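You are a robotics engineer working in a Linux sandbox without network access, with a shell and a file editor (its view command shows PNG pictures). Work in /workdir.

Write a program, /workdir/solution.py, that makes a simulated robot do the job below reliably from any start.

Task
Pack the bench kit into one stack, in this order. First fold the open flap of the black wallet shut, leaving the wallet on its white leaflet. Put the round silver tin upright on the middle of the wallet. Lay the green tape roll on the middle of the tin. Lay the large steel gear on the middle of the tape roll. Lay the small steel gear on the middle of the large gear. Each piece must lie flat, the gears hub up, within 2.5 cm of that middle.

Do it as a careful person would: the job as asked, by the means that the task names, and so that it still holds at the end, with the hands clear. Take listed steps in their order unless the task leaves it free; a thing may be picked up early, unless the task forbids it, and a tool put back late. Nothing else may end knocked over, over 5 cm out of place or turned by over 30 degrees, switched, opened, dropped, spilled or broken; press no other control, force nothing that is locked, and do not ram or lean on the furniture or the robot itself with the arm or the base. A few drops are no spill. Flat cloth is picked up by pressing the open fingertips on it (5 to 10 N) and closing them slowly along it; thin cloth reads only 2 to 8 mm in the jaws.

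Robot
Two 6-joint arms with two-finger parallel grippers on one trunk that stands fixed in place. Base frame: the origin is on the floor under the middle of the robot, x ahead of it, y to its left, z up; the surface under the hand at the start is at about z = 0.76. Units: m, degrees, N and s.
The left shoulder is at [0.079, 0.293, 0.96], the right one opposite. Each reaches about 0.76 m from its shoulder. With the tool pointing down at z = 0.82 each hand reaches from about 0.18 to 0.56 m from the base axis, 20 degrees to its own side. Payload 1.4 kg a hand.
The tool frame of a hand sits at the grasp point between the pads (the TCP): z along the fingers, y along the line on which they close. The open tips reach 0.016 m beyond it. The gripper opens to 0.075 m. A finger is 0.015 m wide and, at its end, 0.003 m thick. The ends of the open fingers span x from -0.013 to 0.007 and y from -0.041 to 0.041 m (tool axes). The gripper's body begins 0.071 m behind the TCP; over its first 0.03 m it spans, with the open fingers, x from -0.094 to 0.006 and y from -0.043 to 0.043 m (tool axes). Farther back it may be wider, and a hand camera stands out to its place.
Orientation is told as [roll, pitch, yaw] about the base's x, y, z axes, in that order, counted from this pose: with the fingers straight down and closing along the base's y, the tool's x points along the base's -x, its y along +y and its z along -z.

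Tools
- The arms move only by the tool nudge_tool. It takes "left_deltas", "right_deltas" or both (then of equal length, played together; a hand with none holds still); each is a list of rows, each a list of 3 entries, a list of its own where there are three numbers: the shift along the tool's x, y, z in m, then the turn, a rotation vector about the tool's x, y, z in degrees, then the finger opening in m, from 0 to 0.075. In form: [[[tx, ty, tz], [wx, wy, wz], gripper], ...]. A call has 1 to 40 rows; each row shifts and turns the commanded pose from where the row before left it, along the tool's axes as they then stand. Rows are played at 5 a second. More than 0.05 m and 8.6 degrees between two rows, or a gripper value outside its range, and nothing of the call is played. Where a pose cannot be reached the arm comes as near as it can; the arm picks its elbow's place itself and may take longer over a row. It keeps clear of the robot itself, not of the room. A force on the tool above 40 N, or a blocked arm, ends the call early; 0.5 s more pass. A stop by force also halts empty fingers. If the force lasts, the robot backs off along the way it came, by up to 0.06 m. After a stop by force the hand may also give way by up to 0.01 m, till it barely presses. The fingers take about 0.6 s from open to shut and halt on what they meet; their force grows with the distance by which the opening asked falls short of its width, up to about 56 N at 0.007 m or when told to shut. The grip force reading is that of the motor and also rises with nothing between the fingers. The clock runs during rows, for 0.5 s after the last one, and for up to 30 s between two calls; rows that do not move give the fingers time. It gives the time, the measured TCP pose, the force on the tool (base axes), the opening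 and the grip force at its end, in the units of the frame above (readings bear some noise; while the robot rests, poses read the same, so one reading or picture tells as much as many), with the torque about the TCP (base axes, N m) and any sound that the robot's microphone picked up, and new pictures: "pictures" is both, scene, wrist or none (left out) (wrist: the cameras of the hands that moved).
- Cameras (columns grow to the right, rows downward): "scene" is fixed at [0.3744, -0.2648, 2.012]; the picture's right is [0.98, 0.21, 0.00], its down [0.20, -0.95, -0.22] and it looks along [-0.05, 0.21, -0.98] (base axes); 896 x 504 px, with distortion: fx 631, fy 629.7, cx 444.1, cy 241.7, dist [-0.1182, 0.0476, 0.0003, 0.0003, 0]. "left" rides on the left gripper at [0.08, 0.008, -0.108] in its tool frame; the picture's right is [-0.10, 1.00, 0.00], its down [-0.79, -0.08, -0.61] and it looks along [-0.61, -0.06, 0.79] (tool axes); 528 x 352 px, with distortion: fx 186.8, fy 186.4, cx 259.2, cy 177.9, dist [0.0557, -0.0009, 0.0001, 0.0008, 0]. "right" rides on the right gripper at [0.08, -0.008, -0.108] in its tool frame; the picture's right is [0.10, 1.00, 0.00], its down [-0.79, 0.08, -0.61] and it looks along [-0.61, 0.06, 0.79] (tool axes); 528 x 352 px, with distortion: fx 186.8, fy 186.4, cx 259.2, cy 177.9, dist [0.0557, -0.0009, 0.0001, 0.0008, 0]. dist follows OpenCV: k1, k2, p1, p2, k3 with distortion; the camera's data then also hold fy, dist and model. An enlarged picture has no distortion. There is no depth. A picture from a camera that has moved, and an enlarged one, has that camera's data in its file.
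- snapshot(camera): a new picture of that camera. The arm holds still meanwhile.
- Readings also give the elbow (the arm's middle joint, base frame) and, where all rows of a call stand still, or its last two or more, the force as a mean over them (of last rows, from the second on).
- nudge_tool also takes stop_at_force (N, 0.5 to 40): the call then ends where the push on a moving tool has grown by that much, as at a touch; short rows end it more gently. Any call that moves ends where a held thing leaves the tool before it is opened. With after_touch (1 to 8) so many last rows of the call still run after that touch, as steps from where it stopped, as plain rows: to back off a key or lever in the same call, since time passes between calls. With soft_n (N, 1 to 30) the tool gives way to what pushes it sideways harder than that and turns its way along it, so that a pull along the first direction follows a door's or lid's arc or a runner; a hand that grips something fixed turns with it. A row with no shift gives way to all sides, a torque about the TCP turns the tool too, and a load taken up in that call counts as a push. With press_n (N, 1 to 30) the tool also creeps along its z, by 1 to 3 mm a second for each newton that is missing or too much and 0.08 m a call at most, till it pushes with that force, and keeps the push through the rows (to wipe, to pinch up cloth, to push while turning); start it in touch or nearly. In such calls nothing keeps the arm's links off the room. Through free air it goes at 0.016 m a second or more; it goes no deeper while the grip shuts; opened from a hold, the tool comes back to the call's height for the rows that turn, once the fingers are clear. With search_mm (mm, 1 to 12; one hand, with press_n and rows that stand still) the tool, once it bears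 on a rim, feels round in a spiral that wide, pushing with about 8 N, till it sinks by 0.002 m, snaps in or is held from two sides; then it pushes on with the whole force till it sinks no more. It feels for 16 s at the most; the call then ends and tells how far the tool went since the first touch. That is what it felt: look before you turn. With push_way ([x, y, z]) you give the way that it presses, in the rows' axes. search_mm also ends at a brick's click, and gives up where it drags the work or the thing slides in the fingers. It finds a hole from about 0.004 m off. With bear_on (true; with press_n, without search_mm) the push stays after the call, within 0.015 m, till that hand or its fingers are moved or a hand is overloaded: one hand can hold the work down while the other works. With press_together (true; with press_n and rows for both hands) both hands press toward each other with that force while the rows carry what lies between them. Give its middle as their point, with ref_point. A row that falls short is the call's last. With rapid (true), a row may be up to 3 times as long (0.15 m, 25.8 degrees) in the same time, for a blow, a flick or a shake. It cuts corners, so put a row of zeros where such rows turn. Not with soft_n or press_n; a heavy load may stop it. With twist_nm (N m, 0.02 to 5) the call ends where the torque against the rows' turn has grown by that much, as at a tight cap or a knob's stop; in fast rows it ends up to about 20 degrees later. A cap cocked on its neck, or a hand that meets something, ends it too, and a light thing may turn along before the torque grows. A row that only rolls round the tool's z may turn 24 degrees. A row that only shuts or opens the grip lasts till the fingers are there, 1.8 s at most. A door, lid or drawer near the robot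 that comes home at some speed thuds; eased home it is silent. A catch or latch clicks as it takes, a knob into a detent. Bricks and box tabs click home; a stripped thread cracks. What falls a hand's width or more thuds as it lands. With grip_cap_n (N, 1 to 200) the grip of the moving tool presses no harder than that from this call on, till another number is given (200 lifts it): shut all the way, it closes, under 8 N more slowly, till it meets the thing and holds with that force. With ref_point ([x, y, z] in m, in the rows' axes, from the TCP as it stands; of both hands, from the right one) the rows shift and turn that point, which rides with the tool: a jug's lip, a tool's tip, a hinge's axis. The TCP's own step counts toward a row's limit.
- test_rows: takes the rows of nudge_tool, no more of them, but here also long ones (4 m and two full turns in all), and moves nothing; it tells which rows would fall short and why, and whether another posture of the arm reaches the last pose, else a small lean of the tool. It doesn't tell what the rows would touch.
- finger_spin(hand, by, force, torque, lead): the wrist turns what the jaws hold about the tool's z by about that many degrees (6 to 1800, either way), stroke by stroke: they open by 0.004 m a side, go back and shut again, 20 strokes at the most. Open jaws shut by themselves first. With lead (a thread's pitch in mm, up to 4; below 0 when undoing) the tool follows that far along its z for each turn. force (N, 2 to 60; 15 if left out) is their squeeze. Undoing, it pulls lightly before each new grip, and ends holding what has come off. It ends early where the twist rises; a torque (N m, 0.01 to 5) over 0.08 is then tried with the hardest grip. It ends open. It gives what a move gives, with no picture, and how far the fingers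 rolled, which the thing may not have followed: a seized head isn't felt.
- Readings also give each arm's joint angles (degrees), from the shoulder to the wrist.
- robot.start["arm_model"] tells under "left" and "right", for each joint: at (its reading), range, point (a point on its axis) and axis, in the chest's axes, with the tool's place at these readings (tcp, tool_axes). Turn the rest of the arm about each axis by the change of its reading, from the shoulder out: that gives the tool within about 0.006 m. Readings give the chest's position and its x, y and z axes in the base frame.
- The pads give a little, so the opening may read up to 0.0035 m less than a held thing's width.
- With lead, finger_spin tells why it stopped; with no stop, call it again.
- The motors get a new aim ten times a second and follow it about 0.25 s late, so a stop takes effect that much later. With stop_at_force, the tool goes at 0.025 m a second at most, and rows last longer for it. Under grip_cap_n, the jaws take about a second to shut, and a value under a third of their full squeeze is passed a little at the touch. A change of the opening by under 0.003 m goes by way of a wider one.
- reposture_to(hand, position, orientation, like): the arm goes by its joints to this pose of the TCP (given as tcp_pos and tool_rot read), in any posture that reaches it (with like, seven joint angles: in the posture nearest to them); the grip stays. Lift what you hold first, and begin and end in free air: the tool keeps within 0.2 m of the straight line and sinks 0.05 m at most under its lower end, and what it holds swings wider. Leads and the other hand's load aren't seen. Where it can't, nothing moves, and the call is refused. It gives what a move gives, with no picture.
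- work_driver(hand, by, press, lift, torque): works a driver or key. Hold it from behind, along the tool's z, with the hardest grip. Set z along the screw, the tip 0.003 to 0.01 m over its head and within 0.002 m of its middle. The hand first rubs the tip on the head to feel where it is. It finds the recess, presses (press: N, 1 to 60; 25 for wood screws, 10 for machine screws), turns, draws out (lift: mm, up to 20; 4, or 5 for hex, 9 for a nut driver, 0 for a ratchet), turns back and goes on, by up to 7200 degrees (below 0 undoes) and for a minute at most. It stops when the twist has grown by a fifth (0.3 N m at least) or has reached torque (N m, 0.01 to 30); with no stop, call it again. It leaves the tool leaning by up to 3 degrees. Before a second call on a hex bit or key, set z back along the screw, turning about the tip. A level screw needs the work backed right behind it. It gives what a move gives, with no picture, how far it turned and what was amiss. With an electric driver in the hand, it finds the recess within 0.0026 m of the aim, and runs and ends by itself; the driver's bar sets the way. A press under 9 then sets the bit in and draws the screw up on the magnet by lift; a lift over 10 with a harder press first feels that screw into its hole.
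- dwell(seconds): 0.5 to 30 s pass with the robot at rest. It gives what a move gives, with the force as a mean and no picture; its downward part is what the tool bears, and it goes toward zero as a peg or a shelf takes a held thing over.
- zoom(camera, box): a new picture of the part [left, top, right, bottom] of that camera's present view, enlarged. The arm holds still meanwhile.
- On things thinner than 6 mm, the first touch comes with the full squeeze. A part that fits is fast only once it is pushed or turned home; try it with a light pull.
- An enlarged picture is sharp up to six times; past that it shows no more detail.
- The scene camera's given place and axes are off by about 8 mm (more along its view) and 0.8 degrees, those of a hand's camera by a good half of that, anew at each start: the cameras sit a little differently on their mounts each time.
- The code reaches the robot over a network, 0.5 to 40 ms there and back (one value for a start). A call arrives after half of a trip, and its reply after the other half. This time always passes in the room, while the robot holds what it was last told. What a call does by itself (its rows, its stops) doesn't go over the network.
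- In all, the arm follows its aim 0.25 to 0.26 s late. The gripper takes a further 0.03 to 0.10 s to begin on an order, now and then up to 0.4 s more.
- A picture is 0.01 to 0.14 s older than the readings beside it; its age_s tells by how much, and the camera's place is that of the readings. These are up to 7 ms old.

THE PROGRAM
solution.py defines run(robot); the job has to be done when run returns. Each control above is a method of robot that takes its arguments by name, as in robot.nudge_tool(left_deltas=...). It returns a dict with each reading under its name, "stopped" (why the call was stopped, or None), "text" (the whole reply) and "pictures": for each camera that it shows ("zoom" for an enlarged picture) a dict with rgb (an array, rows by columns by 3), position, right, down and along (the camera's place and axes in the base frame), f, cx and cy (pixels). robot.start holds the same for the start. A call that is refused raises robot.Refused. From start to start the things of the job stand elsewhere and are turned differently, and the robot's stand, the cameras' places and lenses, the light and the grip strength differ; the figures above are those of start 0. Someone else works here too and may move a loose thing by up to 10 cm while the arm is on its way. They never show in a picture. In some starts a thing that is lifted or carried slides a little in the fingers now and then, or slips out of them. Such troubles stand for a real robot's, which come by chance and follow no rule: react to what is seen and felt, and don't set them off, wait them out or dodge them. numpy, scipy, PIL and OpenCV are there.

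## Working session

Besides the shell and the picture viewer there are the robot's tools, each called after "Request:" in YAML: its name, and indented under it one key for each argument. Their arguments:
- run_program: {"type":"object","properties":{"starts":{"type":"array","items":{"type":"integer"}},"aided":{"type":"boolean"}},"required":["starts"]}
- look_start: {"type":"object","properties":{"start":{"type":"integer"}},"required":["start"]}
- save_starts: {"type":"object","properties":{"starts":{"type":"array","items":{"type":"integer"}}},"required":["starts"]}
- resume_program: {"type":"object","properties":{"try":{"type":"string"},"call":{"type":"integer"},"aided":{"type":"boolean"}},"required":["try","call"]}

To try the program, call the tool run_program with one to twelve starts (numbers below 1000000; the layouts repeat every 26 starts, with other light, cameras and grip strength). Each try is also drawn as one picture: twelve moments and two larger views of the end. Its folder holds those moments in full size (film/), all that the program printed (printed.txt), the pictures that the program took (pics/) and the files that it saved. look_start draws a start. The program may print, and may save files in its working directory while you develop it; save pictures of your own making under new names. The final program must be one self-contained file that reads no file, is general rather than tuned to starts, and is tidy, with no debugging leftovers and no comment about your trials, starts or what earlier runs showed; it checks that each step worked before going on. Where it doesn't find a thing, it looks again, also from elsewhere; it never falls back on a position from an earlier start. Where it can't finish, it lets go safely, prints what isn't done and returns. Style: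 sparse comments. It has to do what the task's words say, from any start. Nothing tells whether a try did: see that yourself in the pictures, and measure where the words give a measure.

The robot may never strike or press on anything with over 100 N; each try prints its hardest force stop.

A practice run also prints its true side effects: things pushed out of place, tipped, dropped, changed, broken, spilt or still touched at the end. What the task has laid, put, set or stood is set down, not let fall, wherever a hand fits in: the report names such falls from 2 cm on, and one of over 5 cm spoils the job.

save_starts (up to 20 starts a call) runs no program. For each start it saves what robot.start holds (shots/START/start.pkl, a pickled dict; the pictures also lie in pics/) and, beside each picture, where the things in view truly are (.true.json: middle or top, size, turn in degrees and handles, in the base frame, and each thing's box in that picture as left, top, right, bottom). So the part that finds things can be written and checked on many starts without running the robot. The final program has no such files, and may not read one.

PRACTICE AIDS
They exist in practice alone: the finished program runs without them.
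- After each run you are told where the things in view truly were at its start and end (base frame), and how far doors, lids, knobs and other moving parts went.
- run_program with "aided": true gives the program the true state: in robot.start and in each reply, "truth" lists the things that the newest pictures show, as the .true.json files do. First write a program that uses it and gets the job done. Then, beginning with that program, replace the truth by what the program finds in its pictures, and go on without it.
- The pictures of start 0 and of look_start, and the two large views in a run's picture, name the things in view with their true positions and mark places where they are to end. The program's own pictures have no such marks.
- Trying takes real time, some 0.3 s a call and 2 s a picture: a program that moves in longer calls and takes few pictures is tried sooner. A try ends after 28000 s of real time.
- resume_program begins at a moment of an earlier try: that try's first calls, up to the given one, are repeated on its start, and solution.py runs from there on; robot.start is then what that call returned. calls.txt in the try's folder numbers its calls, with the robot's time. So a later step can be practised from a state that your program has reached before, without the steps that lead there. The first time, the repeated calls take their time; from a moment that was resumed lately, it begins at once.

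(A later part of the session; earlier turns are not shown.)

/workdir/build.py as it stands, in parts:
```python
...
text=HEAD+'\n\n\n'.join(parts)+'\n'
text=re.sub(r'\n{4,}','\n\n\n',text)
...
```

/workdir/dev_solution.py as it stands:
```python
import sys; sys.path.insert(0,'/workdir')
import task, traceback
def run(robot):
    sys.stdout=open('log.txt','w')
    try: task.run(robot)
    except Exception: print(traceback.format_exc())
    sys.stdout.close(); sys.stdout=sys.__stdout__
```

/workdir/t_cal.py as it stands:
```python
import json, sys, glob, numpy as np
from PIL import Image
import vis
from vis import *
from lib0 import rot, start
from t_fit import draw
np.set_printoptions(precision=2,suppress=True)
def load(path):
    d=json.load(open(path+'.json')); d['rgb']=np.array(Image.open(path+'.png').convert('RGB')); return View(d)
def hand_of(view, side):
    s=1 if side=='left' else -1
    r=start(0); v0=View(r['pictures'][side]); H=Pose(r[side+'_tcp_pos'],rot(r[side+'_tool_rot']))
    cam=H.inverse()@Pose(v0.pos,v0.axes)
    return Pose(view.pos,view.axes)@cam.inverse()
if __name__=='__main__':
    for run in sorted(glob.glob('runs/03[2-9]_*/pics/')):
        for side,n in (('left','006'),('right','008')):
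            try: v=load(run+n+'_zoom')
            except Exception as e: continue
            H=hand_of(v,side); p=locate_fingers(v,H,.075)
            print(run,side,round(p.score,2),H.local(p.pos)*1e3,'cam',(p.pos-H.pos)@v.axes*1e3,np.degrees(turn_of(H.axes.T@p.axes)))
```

Request:
run_program:
  starts: [130,131,132,133,134,135,136,137,138,139,140,141]

```text
start 130: the program ran to its end; ended at 398 s after 246 calls; force stops 0; side effects: none; picture: runs/037_start130/film.png
truly, at the start (base frame, m): wallet flap middle [0.555, 0.08, 0.791], turned to 149.8 degrees (shut 0.0, open 175.0); grease tin middle [0.43, 0.15, 0.773], turned -90.0 degrees; wallet middle [0.545, -0.023, 0.767], turned 85.0 degrees; insulating tape middle [0.321, -0.056, 0.769], turned 116.0 degrees; grease tin lid middle [0.43, 0.15, 0.784], turned -90.0 degrees; large spur gear middle [0.478, -0.168, 0.768], turned -59.0 degrees; small spur gear middle [0.28, 0.112, 0.768], turned -52.0 degrees; five-way motor plug middle [0.562, 0.234, 0.764], turned -13.0 degrees; motor lead middle [0.567, 0.206, 0.766]; hollow-ended pulley middle [0.588, 0.249, 0.79], turned to 0.0 degrees (shut 0.0, open 360.0); pinion middle [0.593, 0.171, 0.79], turned to -0.0 degrees (shut 0.0, open 360.0); brass-pinion round stepper motor middle [0.592, 0.173, 0.771], turned -146.0 degrees; ferrite-lead round stepper motor middle [0.59, 0.249, 0.77], turned -91.0 degrees; brushed motor middle [0.574, 0.369, 0.779], turned 91.0 degrees; motor lead middle [0.621, 0.255, 0.771]; parts leaflet middle [0.529, -0.025, 0.762], its own corners [[0.593, -0.113, 0.76], [0.596, -0.102, 0.761], [0.443, -0.077, 0.763], [0.439, -0.087, 0.76]], 52% lying open
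truly, at the end (base frame, m): wallet flap middle [0.55, -0.034, 0.775], turned to -0.0 degrees (shut 0.0, open 175.0); wallet middle [0.55, -0.034, 0.765], turned 92.0 degrees; insulating tape middle [0.549, -0.035, 0.817], turned 106.0 degrees; grease tin lid middle [0.547, -0.034, 0.803], turned -104.0 degrees; large spur gear middle [0.555, -0.031, 0.834], turned -46.0 degrees; small spur gear middle [0.553, -0.028, 0.85], turned -87.0 degrees; measuring jug middle [0.39, -0.53, 0.858], turned -90.0 degrees
truly, parts that move: wallet flap turns from 0 (shut) to 175 (open) degrees: 149.8 at the start, -0 to 150.9 on the way, -0 at the end; hollow-ended pulley turns from 0 (shut) to 360 (open) degrees: 0 at the start, 0 to 0 on the way, 0 at the end; pinion turns from 0 (shut) to 360 (open) degrees: -0 at the start, -0 to -0 on the way, -0 at the end; ultrasonic bath power button slides from 0 (shut) to 2 (open) mm: -0 at the start, -0 to -0 on the way, -0 at the end; ultrasonic bath timer knob turns from 0 (shut) to 270 (open) degrees: 0 at the start, 0 to 0 on the way, 0 at the end; pinion turns from 0 (shut) to 360 (open) degrees: -0 at the start, -0 to -0 on the way, -0 at the end; end-stop lever turns from 0 (shut) to 8 (open) degrees: -0 at the start, -0 to -0 on the way, -0 at the end; pinion turns from 0 (shut) to 360 (open) degrees: -0 at the start, -0 to -0 on the way, -0 at the end
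The wallet is shut and all four pieces are stacked on it.

start 131: the program ran to its end; ended at 445 s after 269 calls; force stops 0; side effects: none; picture: runs/037_start131/film.png
truly, at the start (base frame, m): wallet flap middle [0.674, -0.088, 0.791], turned to 150.3 degrees (shut 0.0, open 175.0); grease tin middle [0.53, 0.15, 0.773], turned -90.0 degrees; wallet middle [0.659, 0.015, 0.767], turned -82.0 degrees; insulating tape middle [0.453, -0.033, 0.769], turned 153.0 degrees; grease tin lid middle [0.53, 0.15, 0.784], turned -90.0 degrees; large spur gear middle [0.569, -0.21, 0.768], turned -129.0 degrees; small spur gear middle [0.451, 0.182, 0.768], turned 157.0 degrees; motor lead middle [0.667, 0.206, 0.766]; five-way motor plug middle [0.662, 0.234, 0.764], turned -13.0 degrees; parts leaflet middle [0.674, 0.02, 0.762], its own corners [[0.591, 0.092, 0.76], [0.591, 0.08, 0.761], [0.744, 0.091, 0.772], [0.747, 0.102, 0.76]], 52% lying open; pinion middle [0.693, 0.171, 0.79], turned to -0.0 degrees (shut 0.0, open 360.0); brass-pinion round stepper motor middle [0.692, 0.172, 0.771], turned -146.0 degrees; tester power key middle [0.664, -0.25, 0.814], slid to -0.0 (shut 0.0, open 0.002); hollow-ended pulley middle [0.688, 0.249, 0.79], turned to 0.0 degrees (shut 0.0, open 360.0); tester run key middle [0.664, -0.281, 0.814], slid to -0.0 (shut 0.0, open 0.002); ferrite-lead round stepper motor middle [0.69, 0.249, 0.77], turned -91.0 degrees
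truly, at the end (base frame, m): wallet flap middle [0.645, 0.033, 0.775], turned to -0.0 degrees (shut 0.0, open 175.0); grease tin middle [0.649, 0.04, 0.792], turned -157.0 degrees; wallet middle [0.645, 0.033, 0.765], turned -94.0 degrees; insulating tape middle [0.651, 0.038, 0.817], turned 112.0 degrees; grease tin lid middle [0.649, 0.04, 0.803], turned -157.0 degrees; large spur gear middle [0.655, 0.035, 0.834], turned -143.0 degrees; small spur gear middle [0.657, 0.034, 0.85], turned -164.0 degrees; measuring jug middle [0.49, -0.53, 0.858], turned -90.0 degrees
truly, parts that move: wallet flap turns from 0 (shut) to 175 (open) degrees: 150.3 at the start, -0 to 150.3 on the way, -0 at the end; pinion turns from 0 (shut) to 360 (open) degrees: -0 at the start, -0 to -0 on the way, -0 at the end; tester power key slides from 0 (shut) to 2 (open) mm: -0 at the start, -0 to -0 on the way, -0 at the end; hollow-ended pulley turns from 0 (shut) to 360 (open) degrees: 0 at the start, 0 to 0 on the way, 0 at the end; tester run key slides from 0 (shut) to 2 (open) mm: -0 at the start, -0 to -0 on the way, -0 at the end; tester speed dial turns from 0 (shut) to 120 (open) degrees: 0 at the start, 0 to 0 on the way, 0 at the end; tester ohm key slides from 0 (shut) to 2 (open) mm: -0 at the start, -0 to -0 on the way, -0 at the end; tester direction knob turns from 0 (shut) to 60 (open) degrees: 0 at the start, 0 to 0 on the way, 0 at the end
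The wallet is shut and all four pieces are stacked on it.

start 132: the program ran to its end; ended at 355 s after 217 calls; force stops 0; side effects: none; picture: runs/037_start132/film.png
truly, at the start (base frame, m): wallet flap middle [0.564, -0.1, 0.792], turned to 149.2 degrees (shut 0.0, open 175.0); grease tin middle [0.43, 0.15, 0.773], turned -90.0 degrees; wallet middle [0.51, -0.012, 0.767], turned -59.0 degrees; insulating tape middle [0.321, -0.054, 0.769], turned -143.0 degrees; grease tin lid middle [0.43, 0.15, 0.784], turned -90.0 degrees; large spur gear middle [0.392, -0.149, 0.768], turned 180.0 degrees; small spur gear middle [0.328, 0.146, 0.768], turned -103.0 degrees; tester power key middle [0.564, -0.25, 0.814], slid to -0.0 (shut 0.0, open 0.002); tester run key middle [0.564, -0.281, 0.814], slid to -0.0 (shut 0.0, open 0.002); tester ohm key middle [0.564, -0.312, 0.814], slid to -0.0 (shut 0.0, open 0.002); tester speed dial middle [0.595, -0.26, 0.821], turned to 0.0 degrees (shut 0.0, open 120.0); parts leaflet middle [0.521, -0.002, 0.762], its own corners [[0.417, 0.031, 0.76], [0.422, 0.021, 0.761], [0.559, 0.093, 0.763], [0.556, 0.103, 0.76]], 52% lying open; tester direction knob middle [0.595, -0.308, 0.821], turned to 0.0 degrees (shut 0.0, open 60.0); stepper tester middle [0.6, -0.23, 0.786], turned -90.0 degrees; motor lead middle [0.567, 0.206, 0.766]; pinion middle [0.593, 0.171, 0.79], turned to -0.0 degrees (shut 0.0, open 360.0)
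truly, at the end (base frame, m): wallet flap middle [0.507, -0.012, 0.775], turned to -0.0 degrees (shut 0.0, open 175.0); grease tin middle [0.498, -0.015, 0.792], turned -102.0 degrees; wallet middle [0.507, -0.012, 0.765], turned -55.0 degrees; insulating tape middle [0.494, -0.016, 0.817], turned -146.0 degrees; grease tin lid middle [0.498, -0.015, 0.803], turned -102.0 degrees; large spur gear middle [0.494, -0.015, 0.834], turned -157.0 degrees; small spur gear middle [0.491, -0.017, 0.85], turned -126.0 degrees; measuring jug middle [0.39, -0.53, 0.858], turned -90.0 degrees; ultrasonic bath timer knob middle [0.545, -0.524, 0.792], turned to 0.0 degrees (shut 0.0, open 270.0)
truly, parts that move: wallet flap turns from 0 (shut) to 175 (open) degrees: 149.2 at the start, -0 to 149.2 on the way, -0 at the end; tester power key slides from 0 (shut) to 2 (open) mm: -0 at the start, -0 to -0 on the way, -0 at the end; tester run key slides from 0 (shut) to 2 (open) mm: -0 at the start, -0 to -0 on the way, -0 at the end; tester ohm key slides from 0 (shut) to 2 (open) mm: -0 at the start, -0 to -0 on the way, -0 at the end; tester speed dial turns from 0 (shut) to 120 (open) degrees: 0 at the start, 0 to 0 on the way, 0 at the end; tester direction knob turns from 0 (shut) to 60 (open) degrees: 0 at the start, 0 to 0 on the way, 0 at the end; pinion turns from 0 (shut) to 360 (open) degrees: -0 at the start, -0 to -0 on the way, -0 at the end; ultrasonic bath timer knob turns from 0 (shut) to 270 (open) degrees: 0 at the start, 0 to 0 on the way, 0 at the end
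The wallet is shut and all four pieces are stacked on it.

start 133: the program ran to its end; ended at 359 s after 221 calls; force stops 0; side effects: none; picture: runs/037_start133/film.png
truly, at the start (base frame, m): wallet flap middle [0.626, -0.137, 0.792], turned to 149.6 degrees (shut 0.0, open 175.0); grease tin middle [0.48, 0.15, 0.773], turned -90.0 degrees; wallet middle [0.605, -0.036, 0.767], turned -78.0 degrees; insulating tape middle [0.401, -0.175, 0.769], turned -116.0 degrees; grease tin lid middle [0.48, 0.15, 0.784], turned -90.0 degrees; large spur gear middle [0.538, -0.272, 0.768], turned -172.0 degrees; small spur gear middle [0.455, 0.016, 0.768], turned -171.0 degrees; measuring jug middle [0.44, -0.53, 0.858], turned -90.0 degrees; tester power key middle [0.614, -0.25, 0.814], slid to -0.0 (shut 0.0, open 0.002); tester run key middle [0.614, -0.281, 0.814], slid to -0.0 (shut 0.0, open 0.002); tester ohm key middle [0.614, -0.312, 0.814], slid to -0.0 (shut 0.0, open 0.002); tester speed dial middle [0.645, -0.26, 0.821], turned to 0.0 degrees (shut 0.0, open 120.0); tester direction knob middle [0.645, -0.308, 0.821], turned to 0.0 degrees (shut 0.0, open 60.0); stepper tester middle [0.65, -0.23, 0.786], turned -90.0 degrees; parts leaflet middle [0.619, -0.03, 0.762], its own corners [[0.532, 0.036, 0.76], [0.533, 0.024, 0.761], [0.686, 0.046, 0.763], [0.687, 0.056, 0.76]], 52% lying open; motor lead middle [0.617, 0.206, 0.766]
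truly, at the end (base frame, m): wallet flap middle [0.615, -0.026, 0.775], turned to -0.0 degrees (shut 0.0, open 175.0); wallet middle [0.615, -0.026, 0.765], turned -80.0 degrees; insulating tape middle [0.615, -0.022, 0.817], turned -112.0 degrees; grease tin lid middle [0.613, -0.023, 0.803], turned -111.0 degrees; large spur gear middle [0.618, -0.02, 0.834], turned -151.0 degrees; small spur gear middle [0.62, -0.02, 0.85], turned 176.0 degrees; measuring jug middle [0.44, -0.53, 0.858], turned -90.0 degrees
truly, parts that move: wallet flap turns from 0 (shut) to 175 (open) degrees: 149.6 at the start, -0 to 152.6 on the way, -0 at the end; tester power key slides from 0 (shut) to 2 (open) mm: -0 at the start, -0 to -0 on the way, -0 at the end; tester run key slides from 0 (shut) to 2 (open) mm: -0 at the start, -0 to -0 on the way, -0 at the end; tester ohm key slides from 0 (shut) to 2 (open) mm: -0 at the start, -0 to -0 on the way, -0 at the end; tester speed dial turns from 0 (shut) to 120 (open) degrees: 0 at the start, 0 to 0 on the way, 0 at the end; tester direction knob turns from 0 (shut) to 60 (open) degrees: 0 at the start, 0 to 0 on the way, 0 at the end; pinion turns from 0 (shut) to 360 (open) degrees: -0 at the start, -0 to -0 on the way, -0 at the end; pinion turns from 0 (shut) to 360 (open) degrees: -0 at the start, -0 to -0 on the way, -0 at the end
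The wallet is shut and all four pieces are stacked on it.

start 134: the program ran to its end; ended at 347 s after 227 calls; force stops 0; side effects: none; picture: runs/037_start134/film.png
truly, at the start (base frame, m): wallet flap middle [0.35, -0.045, 0.791], turned to 149.6 degrees (shut 0.0, open 175.0); grease tin middle [0.48, 0.1, 0.773], turned -90.0 degrees; wallet middle [0.434, -0.106, 0.767], turned 144.0 degrees; insulating tape middle [0.409, -0.352, 0.769], turned 40.0 degrees; grease tin lid middle [0.48, 0.1, 0.784], turned -90.0 degrees; large spur gear middle [0.546, -0.258, 0.768], turned -49.0 degrees; small spur gear middle [0.345, 0.041, 0.768], turned 30.0 degrees; parts leaflet middle [0.427, -0.12, 0.762], its own corners [[0.536, -0.111, 0.76], [0.528, -0.103, 0.761], [0.428, -0.222, 0.763], [0.435, -0.23, 0.76]], 52% lying open; tester power key middle [0.614, -0.3, 0.814], slid to -0.0 (shut 0.0, open 0.002); tester run key middle [0.614, -0.331, 0.814], slid to -0.0 (shut 0.0, open 0.002); tester ohm key middle [0.614, -0.362, 0.814], slid to -0.0 (shut 0.0, open 0.002); tester speed dial middle [0.645, -0.31, 0.821], turned to 0.0 degrees (shut 0.0, open 120.0); tester direction knob middle [0.645, -0.358, 0.821], turned to 0.0 degrees (shut 0.0, open 60.0); stepper tester middle [0.65, -0.28, 0.786], turned -90.0 degrees; measuring jug middle [0.44, -0.58, 0.858], turned -90.0 degrees; motor lead middle [0.617, 0.156, 0.766]
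truly, at the end (base frame, m): wallet flap middle [0.446, -0.105, 0.775], turned to -0.0 degrees (shut 0.0, open 175.0); wallet middle [0.446, -0.105, 0.765], turned 146.0 degrees; insulating tape middle [0.455, -0.115, 0.817], turned 58.0 degrees; grease tin lid middle [0.456, -0.115, 0.803], turned -112.0 degrees; large spur gear middle [0.458, -0.117, 0.834], turned -28.0 degrees; small spur gear middle [0.459, -0.118, 0.85], turned 49.0 degrees; measuring jug middle [0.44, -0.58, 0.858], turned -90.0 degrees; vice screw bar middle [0.225, 0.99, 0.806], turned to 0.0 degrees (shut 0.0, open 200.0); vice jaw middle [0.3, 0.99, 0.83], slid to 0.0 (shut 0.0, open 0.08)
truly, parts that move: wallet flap turns from 0 (shut) to 175 (open) degrees: 149.6 at the start, -0 to 151.2 on the way, -0 at the end; tester power key slides from 0 (shut) to 2 (open) mm: -0 at the start, -0 to -0 on the way, -0 at the end; tester run key slides from 0 (shut) to 2 (open) mm: -0 at the start, -0 to -0 on the way, -0 at the end; tester ohm key slides from 0 (shut) to 2 (open) mm: -0 at the start, -0 to -0 on the way, -0 at the end; tester speed dial turns from 0 (shut) to 120 (open) degrees: 0 at the start, 0 to 0 on the way, 0 at the end; tester direction knob turns from 0 (shut) to 60 (open) degrees: 0 at the start, 0 to 0 on the way, 0 at the end; vice screw bar turns from 0 (shut) to 200 (open) degrees: 0 at the start, 0 to 0 on the way, 0 at the end; vice jaw slides from 0 (shut) to 80 (open) mm: 0 at the start, 0 to 0 on the way, 0 at the end
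The wallet is shut and all four pieces are stacked on it.

start 135: the program ran to its end; ended at 450 s after 285 calls; force stops 0; side effects: none; picture: runs/037_start135/film.png
truly, at the start (base frame, m): wallet flap middle [0.68, -0.12, 0.791], turned to 149.8 degrees (shut 0.0, open 175.0); grease tin middle [0.53, 0.1, 0.773], turned -90.0 degrees; wallet middle [0.585, -0.079, 0.767], turned -23.0 degrees; insulating tape middle [0.455, -0.083, 0.769], turned -106.0 degrees; grease tin lid middle [0.53, 0.1, 0.784], turned -90.0 degrees; large spur gear middle [0.506, -0.228, 0.768], turned -84.0 degrees; small spur gear middle [0.377, -0.011, 0.768], turned 161.0 degrees; parts leaflet middle [0.588, -0.064, 0.762], its own corners [[0.484, -0.097, 0.76], [0.494, -0.104, 0.761], [0.564, 0.035, 0.763], [0.556, 0.041, 0.76]], 52% lying open; tester power key middle [0.664, -0.3, 0.814], slid to -0.0 (shut 0.0, open 0.002)
truly, at the end (base frame, m): wallet flap middle [0.593, -0.088, 0.775], turned to -0.0 degrees (shut 0.0, open 175.0); grease tin middle [0.585, -0.088, 0.792], turned -112.0 degrees; wallet middle [0.593, -0.088, 0.765], turned -19.0 degrees; insulating tape middle [0.59, -0.087, 0.817], turned -111.0 degrees; grease tin lid middle [0.585, -0.088, 0.803], turned -112.0 degrees; large spur gear middle [0.594, -0.085, 0.834], turned -71.0 degrees; small spur gear middle [0.593, -0.085, 0.85], turned 171.0 degrees; measuring jug middle [0.49, -0.58, 0.858], turned -90.0 degrees; vice screw bar middle [0.275, 0.99, 0.806], turned to 0.0 degrees (shut 0.0, open 200.0); vice jaw middle [0.35, 0.99, 0.83], slid to 0.0 (shut 0.0, open 0.08)
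truly, parts that move: wallet flap turns from 0 (shut) to 175 (open) degrees: 149.8 at the start, -0 to 151.1 on the way, -0 at the end; tester power key slides from 0 (shut) to 2 (open) mm: -0 at the start, -0 to -0 on the way, -0 at the end; vice screw bar turns from 0 (shut) to 200 (open) degrees: 0 at the start, 0 to 0 on the way, 0 at the end; vice jaw slides from 0 (shut) to 80 (open) mm: 0 at the start, 0 to 0 on the way, 0 at the end; tester speed dial turns from 0 (shut) to 120 (open) degrees: 0 at the start, 0 to 0 on the way, 0 at the end; tester run key slides from 0 (shut) to 2 (open) mm: -0 at the start, -0 to -0 on the way, -0 at the end; tester ohm key slides from 0 (shut) to 2 (open) mm: -0 at the start, -0 to -0 on the way, -0 at the end; tester direction knob turns from 0 (shut) to 60 (open) degrees: 0 at the start, 0 to 0 on the way, 0 at the end
The wallet is shut and all four pieces are stacked on it.

start 136: the program ran to its end; ended at 395 s after 280 calls; force stops 0; side effects: none; picture: runs/037_start136/film.png
truly, at the start (base frame, m): wallet flap middle [0.475, 0.541, 0.791], turned to 150.0 degrees (shut 0.0, open 175.0); grease tin middle [0.269, 0.481, 0.773], turned -45.0 degrees; wallet middle [0.437, 0.444, 0.767], turned 69.0 degrees; insulating tape middle [0.574, 0.136, 0.769], turned 38.0 degrees; grease tin lid middle [0.269, 0.481, 0.784], turned -45.0 degrees; large spur gear middle [0.488, 0.167, 0.768], turned 68.0 degrees; small spur gear middle [0.305, 0.249, 0.768], turned -149.0 degrees; hollow-ended pulley middle [0.311, 0.663, 0.79], turned to 0.0 degrees (shut 0.0, open 360.0); brushed motor middle [0.215, 0.738, 0.779], turned 136.0 degrees; five-way motor plug middle [0.302, 0.633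, 0.764], turned 32.0 degrees; ferrite-lead round stepper motor middle [0.311, 0.664, 0.77], turned -46.0 degrees; motor lead middle [0.326, 0.617, 0.766]; motor lead middle [0.329, 0.691, 0.771]; phase wire middle [0.167, 0.776, 0.767]; motor lead middle [0.299, 0.741, 0.771]; phase wire middle [0.164, 0.78, 0.766]
truly, at the end (base frame, m): wallet flap middle [0.448, 0.436, 0.775], turned to -0.0 degrees (shut 0.0, open 175.0); grease tin middle [0.444, 0.429, 0.792], turned -98.0 degrees; wallet middle [0.448, 0.436, 0.765], turned 78.0 degrees; insulating tape middle [0.444, 0.427, 0.817], turned 74.0 degrees; grease tin lid middle [0.444, 0.429, 0.803], turned -98.0 degrees; large spur gear middle [0.445, 0.429, 0.834], turned 104.0 degrees; small spur gear middle [0.443, 0.428, 0.85], turned -163.0 degrees; hollow-ended pulley middle [0.311, 0.663, 0.79], turned to 0.0 degrees (shut 0.0, open 360.0); brushed motor middle [0.215, 0.738, 0.779], turned 136.0 degrees; five-way motor plug middle [0.302, 0.633, 0.764], turned 32.0 degrees; ferrite-lead round stepper motor middle [0.311, 0.664, 0.77], turned -46.0 degrees; motor lead middle [0.326, 0.617, 0.766]; pinion middle [0.369, 0.611, 0.79], turned to -0.0 degrees (shut 0.0, open 360.0); motor lead middle [0.329, 0.691, 0.771]; phase wire middle [0.167, 0.776, 0.767]; phase wire middle [0.164, 0.78, 0.766]
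truly, parts that move: wallet flap turns from 0 (shut) to 175 (open) degrees: 150 at the start, -0 to 150 on the way, -0 at the end; hollow-ended pulley turns from 0 (shut) to 360 (open) degrees: 0 at the start, 0 to 0 on the way, 0 at the end; pinion turns from 0 (shut) to 360 (open) degrees: -0 at the start, -0 to -0 on the way, -0 at the end; pinion turns from 0 (shut) to 360 (open) degrees: -0 at the start, -0 to -0 on the way, -0 at the end; pinion turns from 0 (shut) to 360 (open) degrees: -0 at the start, -0 to -0 on the way, -0 at the end; pinion turns from 0 (shut) to 360 (open) degrees: -0 at the start, -0 to -0 on the way, -0 at the end; end-stop lever turns from 0 (shut) to 8 (open) degrees: -0 at the start, -0 to -0 on the way, -0 at the end; pinion turns from 0 (shut) to 360 (open) degrees: -0 at the start, -0 to -0 on the way, -0 at the end
The wallet is shut and all four pieces are stacked on it.

start 137: the program ran to its end; ended at 374 s after 237 calls; force stops 0; side effects: none; picture: runs/037_start137/film.png
truly, at the start (base frame, m): wallet flap middle [0.645, 0.066, 0.791], turned to 150.5 degrees (shut 0.0, open 175.0); grease tin middle [0.48, 0.15, 0.773], turned -90.0 degrees; wallet middle [0.597, -0.026, 0.767], turned 62.0 degrees; insulating tape middle [0.477, -0.109, 0.769], turned -11.0 degrees; grease tin lid middle [0.48, 0.15, 0.784], turned -90.0 degrees; large spur gear middle [0.499, -0.194, 0.768], turned -104.0 degrees; small spur gear middle [0.457, 0.06, 0.768], turned 61.0 degrees; parts leaflet middle [0.582, -0.022, 0.762], its own corners [[0.607, -0.128, 0.76], [0.615, -0.118, 0.761], [0.482, -0.038, 0.763], [0.475, -0.045, 0.76]], 52% lying open; motor lead middle [0.617, 0.206, 0.766];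 pinion middle [0.643, 0.171, 0.79], turned to -0.0 degrees (shut 0.0, open 360.0); five-way motor plug middle [0.612, 0.234, 0.764], turned -13.0 degrees; tester power key middle [0.614, -0.25, 0.814], slid to -0.0 (shut 0.0, open 0.002); brass-pinion round stepper motor middle [0.642, 0.172, 0.771], turned -146.0 degrees; tester run key middle [0.614, -0.281, 0.814], slid to -0.0 (shut 0.0, open 0.002); hollow-ended pulley middle [0.638, 0.249, 0.79], turned to 0.0 degrees (shut 0.0, open 360.0); ferrite-lead round stepper motor middle [0.64, 0.249, 0.77], turned -91.0 degrees
truly, at the end (base frame, m): wallet flap middle [0.599, -0.028, 0.775], turned to -0.0 degrees (shut 0.0, open 175.0); grease tin middle [0.596, -0.034, 0.792], turned -114.0 degrees; wallet middle [0.599, -0.028, 0.765], turned 68.0 degrees; insulating tape middle [0.599, -0.036, 0.817], turned 8.0 degrees; grease tin lid middle [0.596, -0.034, 0.803], turned -114.0 degrees; large spur gear middle [0.602, -0.039, 0.834], turned -74.0 degrees; small spur gear middle [0.603, -0.039, 0.85], turned 43.0 degrees; measuring jug middle [0.44, -0.53, 0.858], turned -90.0 degrees
truly, parts that move: wallet flap turns from 0 (shut) to 175 (open) degrees: 150.5 at the start, -0 to 151 on the way, -0 at the end; pinion turns from 0 (shut) to 360 (open) degrees: -0 at the start, -0 to -0 on the way, -0 at the end; tester power key slides from 0 (shut) to 2 (open) mm: -0 at the start, -0 to -0 on the way, -0 at the end; tester run key slides from 0 (shut) to 2 (open) mm: -0 at the start, -0 to -0 on the way, -0 at the end; hollow-ended pulley turns from 0 (shut) to 360 (open) degrees: 0 at the start, 0 to 0 on the way, 0 at the end; pinion turns from 0 (shut) to 360 (open) degrees: -0 at the start,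 -0 to -0 on the way, -0 at the end; pinion turns from 0 (shut) to 360 (open) degrees: -0 at the start, -0 to -0 on the way, -0 at the end; tester speed dial turns from 0 (shut) to 120 (open) degrees: 0 at the start, 0 to 0 on the way, 0 at the end
The wallet is shut and all four pieces are stacked on it.

start 138: the program ran to its end; ended at 347 s after 225 calls; force stops 0; side effects: none; picture: runs/037_start138/film.png
truly, at the start (base frame, m): wallet flap middle [0.493, -0.191, 0.792], turned to 148.6 degrees (shut 0.0, open 175.0); grease tin middle [0.43, 0.15, 0.773], turned -90.0 degrees; wallet middle [0.478, -0.089, 0.768], turned -81.0 degrees; insulating tape middle [0.362, -0.217, 0.769], turned -112.0 degrees; grease tin lid middle [0.43, 0.15, 0.784], turned -90.0 degrees; large spur gear middle [0.366, -0.126, 0.768], turned 54.0 degrees; small spur gear middle [0.351, 0.078, 0.768], turned -46.0 degrees; tester power key middle [0.564, -0.25, 0.814], slid to -0.0 (shut 0.0, open 0.002); tester run key middle [0.564, -0.281, 0.814], slid to -0.0 (shut 0.0, open 0.002); tester ohm key middle [0.564, -0.312, 0.814], slid to -0.0 (shut 0.0, open 0.002); measuring jug middle [0.39, -0.53, 0.858], turned -90.0 degrees; tester speed dial middle [0.595, -0.26, 0.821], turned to 0.0 degrees (shut 0.0, open 120.0); tester direction knob middle [0.595, -0.308, 0.821], turned to 0.0 degrees (shut 0.0, open 60.0); parts leaflet middle [0.493, -0.084, 0.762], its own corners [[0.411, -0.013, 0.76], [0.41, -0.025, 0.764], [0.564, -0.012, 0.762], [0.567, -0.002, 0.76]], 52% lying open; stepper tester middle [0.6, -0.23, 0.786], turned -90.0 degrees; ultrasonic bath timer knob middle [0.545, -0.524, 0.792], turned to 0.0 degrees (shut 0.0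, open 270.0)
truly, at the end (base frame, m): wallet flap middle [0.472, -0.079, 0.775], turned to -0.0 degrees (shut 0.0, open 175.0); grease tin middle [0.468, -0.075, 0.793], turned -111.0 degrees; wallet middle [0.472, -0.079, 0.766], turned -75.0 degrees; insulating tape middle [0.468, -0.073, 0.817], turned -96.0 degrees; grease tin lid middle [0.468, -0.075, 0.804], turned -111.0 degrees; large spur gear middle [0.469, -0.071, 0.835], turned 54.0 degrees; small spur gear middle [0.468, -0.07, 0.85], turned -69.0 degrees; measuring jug middle [0.39, -0.53, 0.858], turned -90.0 degrees; ultrasonic bath power button middle [0.552, -0.585, 0.786], slid to -0.0 (shut 0.0, open 0.002); ultrasonic bath timer knob middle [0.545, -0.524, 0.792], turned to 0.0 degrees (shut 0.0, open 270.0); rubber stamp middle [0.57, 0.68, 0.794], turned -90.0 degrees
truly, parts that move: wallet flap turns from 0 (shut) to 175 (open) degrees: 148.6 at the start, -0 to 149.8 on the way, -0 at the end; tester power key slides from 0 (shut) to 2 (open) mm: -0 at the start, -0 to -0 on the way, -0 at the end; tester run key slides from 0 (shut) to 2 (open) mm: -0 at the start, -0 to -0 on the way, -0 at the end; tester ohm key slides from 0 (shut) to 2 (open) mm: -0 at the start, -0 to -0 on the way, -0 at the end; tester speed dial turns from 0 (shut) to 120 (open) degrees: 0 at the start, 0 to 0 on the way, 0 at the end; tester direction knob turns from 0 (shut) to 60 (open) degrees: 0 at the start, 0 to 0 on the way, 0 at the end; ultrasonic bath timer knob turns from 0 (shut) to 270 (open) degrees: 0 at the start, 0 to 0 on the way, 0 at the end; ultrasonic bath power button slides from 0 (shut) to 2 (open) mm: -0 at the start, -0 to -0 on the way, -0 at the end
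The wallet is shut and all four pieces are stacked on it.

start 139: the program ran to its end; ended at 339 s after 217 calls; force stops 0; side effects: none; picture: runs/037_start139/film.png
truly, at the start (base frame, m): wallet flap middle [0.655, -0.16, 0.813], turned to 125.6 degrees (shut 0.0, open 175.0); grease tin middle [0.48, 0.1, 0.773], turned -90.0 degrees; wallet middle [0.627, -0.075, 0.766], turned -71.0 degrees; insulating tape middle [0.419, -0.073, 0.769], turned 20.0 degrees; grease tin lid middle [0.48, 0.1, 0.784], turned -90.0 degrees; large spur gear middle [0.504, -0.22, 0.768], turned -103.0 degrees; small spur gear middle [0.329, -0.01, 0.768], turned -76.0 degrees; tester power key middle [0.614, -0.3, 0.814], slid to -0.0 (shut 0.0, open 0.002); tester run key middle [0.614, -0.331, 0.814], slid to -0.0 (shut 0.0, open 0.002); tester ohm key middle [0.614, -0.362, 0.814], slid to -0.0 (shut 0.0, open 0.002); tester speed dial middle [0.645, -0.31, 0.821], turned to 0.0 degrees (shut 0.0, open 120.0); tester direction knob middle [0.645, -0.358, 0.821], turned to 0.0 degrees (shut 0.0, open 60.0); measuring jug middle [0.44, -0.58, 0.858], turned -90.0 degrees; stepper tester middle [0.65, -0.28, 0.786], turned -90.0 degrees; motor lead middle [0.617, 0.156, 0.766]; five-way motor plug middle [0.612, 0.184, 0.764], turned -13.0 degrees
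truly, at the end (base frame, m): wallet flap middle [0.63, -0.068, 0.775], turned to -0.0 degrees (shut 0.0, open 175.0); wallet middle [0.63, -0.068, 0.765], turned -73.0 degrees; insulating tape middle [0.634, -0.058, 0.817], turned 25.0 degrees; grease tin lid middle [0.628, -0.06, 0.803], turned -64.0 degrees; large spur gear middle [0.639, -0.056, 0.834], turned -98.0 degrees; small spur gear middle [0.637, -0.056, 0.85], turned -102.0 degrees; measuring jug middle [0.44, -0.58, 0.858], turned -90.0 degrees; vice screw bar middle [0.225, 0.99, 0.806], turned to 0.0 degrees (shut 0.0, open 200.0); vice jaw middle [0.3, 0.99, 0.83], slid to 0.0 (shut 0.0, open 0.08)
truly, parts that move: wallet flap turns from 0 (shut) to 175 (open) degrees: 125.6 at the start, -0 to 125.6 on the way, -0 at the end; tester power key slides from 0 (shut) to 2 (open) mm: -0 at the start, -0 to -0 on the way, -0 at the end; tester run key slides from 0 (shut) to 2 (open) mm: -0 at the start, -0 to -0 on the way, -0 at the end; tester ohm key slides from 0 (shut) to 2 (open) mm: -0 at the start, -0 to -0 on the way, -0 at the end; tester speed dial turns from 0 (shut) to 120 (open) degrees: 0 at the start, 0 to 0 on the way, 0 at the end; tester direction knob turns from 0 (shut) to 60 (open) degrees: 0 at the start, 0 to 0 on the way, 0 at the end; pinion turns from 0 (shut) to 360 (open) degrees: -0 at the start, -0 to -0 on the way, -0 at the end; hollow-ended pulley turns from 0 (shut) to 360 (open) degrees: 0 at the start, 0 to 0 on the way, 0 at the end
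The wallet is shut and all four pieces are stacked on it.

start 140: the program ran to its end; ended at 417 s after 261 calls; force stops 0; side effects: none; picture: runs/037_start140/film.png
truly, at the start (base frame, m): wallet flap middle [0.442, -0.062, 0.791], turned to 150.0 degrees (shut 0.0, open 175.0); grease tin middle [0.43, 0.15, 0.773], turned -90.0 degrees; wallet middle [0.543, -0.04, 0.767], turned -168.0 degrees; insulating tape middle [0.306, -0.289, 0.769], turned -149.0 degrees; grease tin lid middle [0.43, 0.15, 0.784], turned -90.0 degrees; large spur gear middle [0.445, -0.148, 0.768], turned 169.0 degrees; small spur gear middle [0.399, 0.063, 0.768], turned 25.0 degrees; tester power key middle [0.564, -0.25, 0.814], slid to -0.0 (shut 0.0, open 0.002); tester run key middle [0.564, -0.281, 0.814], slid to -0.0 (shut 0.0, open 0.002); parts leaflet middle [0.549, -0.054, 0.762], its own corners [[0.615, 0.033, 0.76], [0.603, 0.033, 0.761], [0.626, -0.12, 0.765], [0.636, -0.122, 0.76]], 52% lying open; tester ohm key middle [0.564, -0.312, 0.814], slid to -0.0 (shut 0.0, open 0.002); tester speed dial middle [0.595, -0.26, 0.821], turned to 0.0 degrees (shut 0.0, open 120.0); tester direction knob middle [0.595, -0.308, 0.821], turned to 0.0 degrees (shut 0.0, open 60.0); stepper tester middle [0.6, -0.23, 0.786], turned -90.0 degrees; pinion middle [0.593, 0.171, 0.79], turned to -0.0 degrees (shut 0.0, open 360.0); motor lead middle [0.567, 0.206, 0.766]
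truly, at the end (base frame, m): wallet flap middle [0.561, -0.036, 0.775], turned to -0.0 degrees (shut 0.0, open 175.0); grease tin middle [0.559, -0.038, 0.792], turned -114.0 degrees; wallet middle [0.561, -0.036, 0.765], turned -167.0 degrees; insulating tape middle [0.558, -0.038, 0.817], turned -125.0 degrees; grease tin lid middle [0.559, -0.037, 0.803], turned -114.0 degrees; large spur gear middle [0.559, -0.037, 0.834], turned 173.0 degrees; small spur gear middle [0.559, -0.037, 0.85], turned 4.0 degrees; measuring jug middle [0.39, -0.53, 0.858], turned -90.0 degrees
truly, parts that move: wallet flap turns from 0 (shut) to 175 (open) degrees: 150 at the start, -0 to 150 on the way, -0 at the end; tester power key slides from 0 (shut) to 2 (open) mm: -0 at the start, -0 to -0 on the way, -0 at the end; tester run key slides from 0 (shut) to 2 (open) mm: -0 at the start, -0 to -0 on the way, -0 at the end; tester ohm key slides from 0 (shut) to 2 (open) mm: -0 at the start, -0 to -0 on the way, -0 at the end; tester speed dial turns from 0 (shut) to 120 (open) degrees: 0 at the start, 0 to 0 on the way, 0 at the end; tester direction knob turns from 0 (shut) to 60 (open) degrees: 0 at the start, 0 to 0 on the way, 0 at the end; pinion turns from 0 (shut) to 360 (open) degrees: -0 at the start, -0 to -0 on the way, -0 at the end; pinion turns from 0 (shut) to 360 (open) degrees: -0 at the start, -0 to -0 on the way, -0 at the end
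The wallet is shut and all four pieces are stacked on it.

start 141: the program ran to its end; ended at 351 s after 219 calls; force stops 0; side effects: none; picture: runs/037_start141/film.png
truly, at the start (base frame, m): wallet flap middle [0.578, 0.138, 0.792], turned to 149.2 degrees (shut 0.0, open 175.0); grease tin middle [0.48, 0.2, 0.773], turned -90.0 degrees; wallet middle [0.535, 0.044, 0.767], turned 66.0 degrees; insulating tape middle [0.397, -0.158, 0.769], turned -66.0 degrees; grease tin lid middle [0.48, 0.2, 0.784], turned -90.0 degrees; large spur gear middle [0.534, -0.279, 0.768], turned 7.0 degrees; small spur gear middle [0.349, -0.025, 0.768], turned -86.0 degrees; tester power key middle [0.614, -0.2, 0.814], slid to -0.0 (shut 0.0, open 0.002); parts leaflet middle [0.52, 0.048, 0.762], its own corners [[0.551, -0.057, 0.76], [0.557, -0.047, 0.761], [0.421, 0.026, 0.763], [0.414, 0.018, 0.76]], 52% lying open; tester run key middle [0.614, -0.231, 0.814], slid to -0.0 (shut 0.0, open 0.002); tester ohm key middle [0.614, -0.262, 0.814], slid to -0.0 (shut 0.0, open 0.002); tester speed dial middle [0.645, -0.21, 0.821], turned to 0.0 degrees (shut 0.0, open 120.0); measuring jug middle [0.44, -0.48, 0.858], turned -90.0 degrees; tester direction knob middle [0.645, -0.258, 0.821], turned to 0.0 degrees (shut 0.0, open 60.0); stepper tester middle [0.65, -0.18, 0.786], turned -90.0 degrees; phase wire middle [0.617, 0.48, 0.767]
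truly, at the end (base frame, m): wallet flap middle [0.54, 0.042, 0.775], turned to -0.0 degrees (shut 0.0, open 175.0); wallet middle [0.54, 0.042, 0.765], turned 71.0 degrees; insulating tape middle [0.537, 0.032, 0.817], turned -53.0 degrees; grease tin lid middle [0.538, 0.031, 0.803], turned -108.0 degrees; large spur gear middle [0.539, 0.033, 0.834], turned 45.0 degrees; small spur gear middle [0.537, 0.034, 0.85], turned -101.0 degrees; measuring jug middle [0.44, -0.48, 0.858], turned -90.0 degrees
truly, parts that move: wallet flap turns from 0 (shut) to 175 (open) degrees: 149.2 at the start, -0 to 150.9 on the way, -0 at the end; tester power key slides from 0 (shut) to 2 (open) mm: -0 at the start, -0 to -0 on the way, -0 at the end; tester run key slides from 0 (shut) to 2 (open) mm: -0 at the start, -0 to -0 on the way, -0 at the end; tester ohm key slides from 0 (shut) to 2 (open) mm: -0 at the start, -0 to -0 on the way, -0 at the end; tester speed dial turns from 0 (shut) to 120 (open) degrees: 0 at the start, 0 to 0 on the way, 0 at the end; tester direction knob turns from 0 (shut) to 60 (open) degrees: 0 at the start, 0 to 0 on the way, 0 at the end; pinion turns from 0 (shut) to 360 (open) degrees: -0 at the start, -0 to -0 on the way, -0 at the end; pinion turns from 0 (shut) to 360 (open) degrees: -0 at the start, -0 to -0 on the way, -0 at the end
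The wallet is shut and all four pieces are stacked on it.
```

```bash
cd /workdir && cp solution.py old/solution_run037.py
ls runs/037_start130/film | head -20; cat > ends.py <<'EOF'
import sys,glob,json,numpy as np
from PIL import Image, ImageDraw
from t_cal import load
tiles=[]
for d in sorted(glob.glob('runs/%s_start*'%sys.argv[1]),key=lambda d:int(d.split('start')[1])):
    z=sorted(glob.glob(d+'/pics/*_zoom.png'),key=lambda f:int(f.split('/')[-1].split('_')[0]))[-1]
    im=Image.open(z).convert('RGB'); w,h=im.size; im=im.crop((w//2-h//2,0,w//2+h//2,h)).resize((300,300))
    ImageDraw.Draw(im).text((4,4),d.split('_')[1],fill=(255,0,0)); tiles.append(np.array(im))
tiles+=[0*tiles[0]]*(-len(tiles)%4)
Image.fromarray(np.vstack([np.hstack(tiles[i:i+4]) for i in range(0,len(tiles),4)])).save('m.png')
EOF
python3 ends.py 037
```

```text
00_0s.png
01_19s.png
02_59s.png
03_85s.png
04_112s.png
05_135s.png
06_176s.png
07_209s.png
08_248s.png
09_301s.png
10_355s.png
11_398s.png
```

View /workdir/m.png

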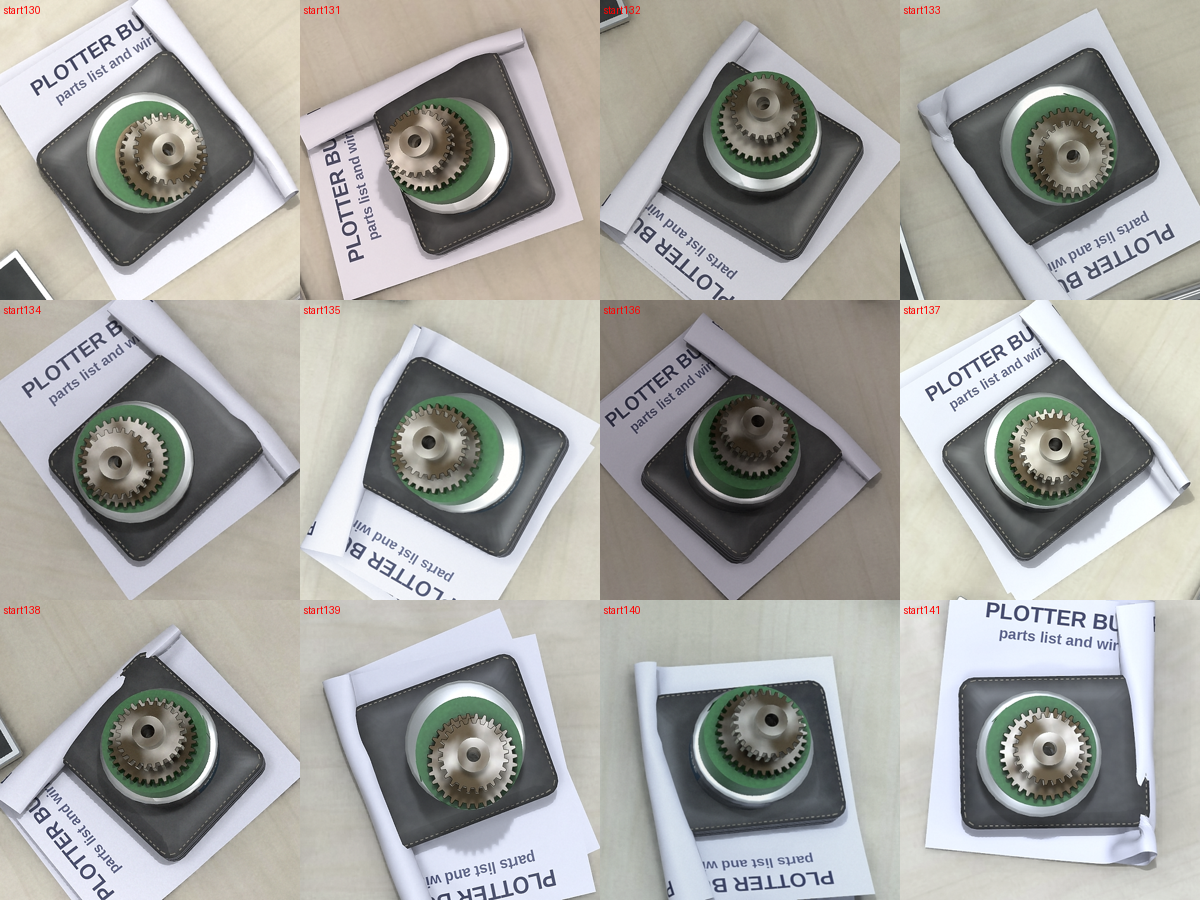

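```bash
cd /workdir && sed -i 's/^LIMIT=.*/LIMIT=[12]/' dbg.py && cp dev_solution.py solution.py
```

```text
(no output)
```

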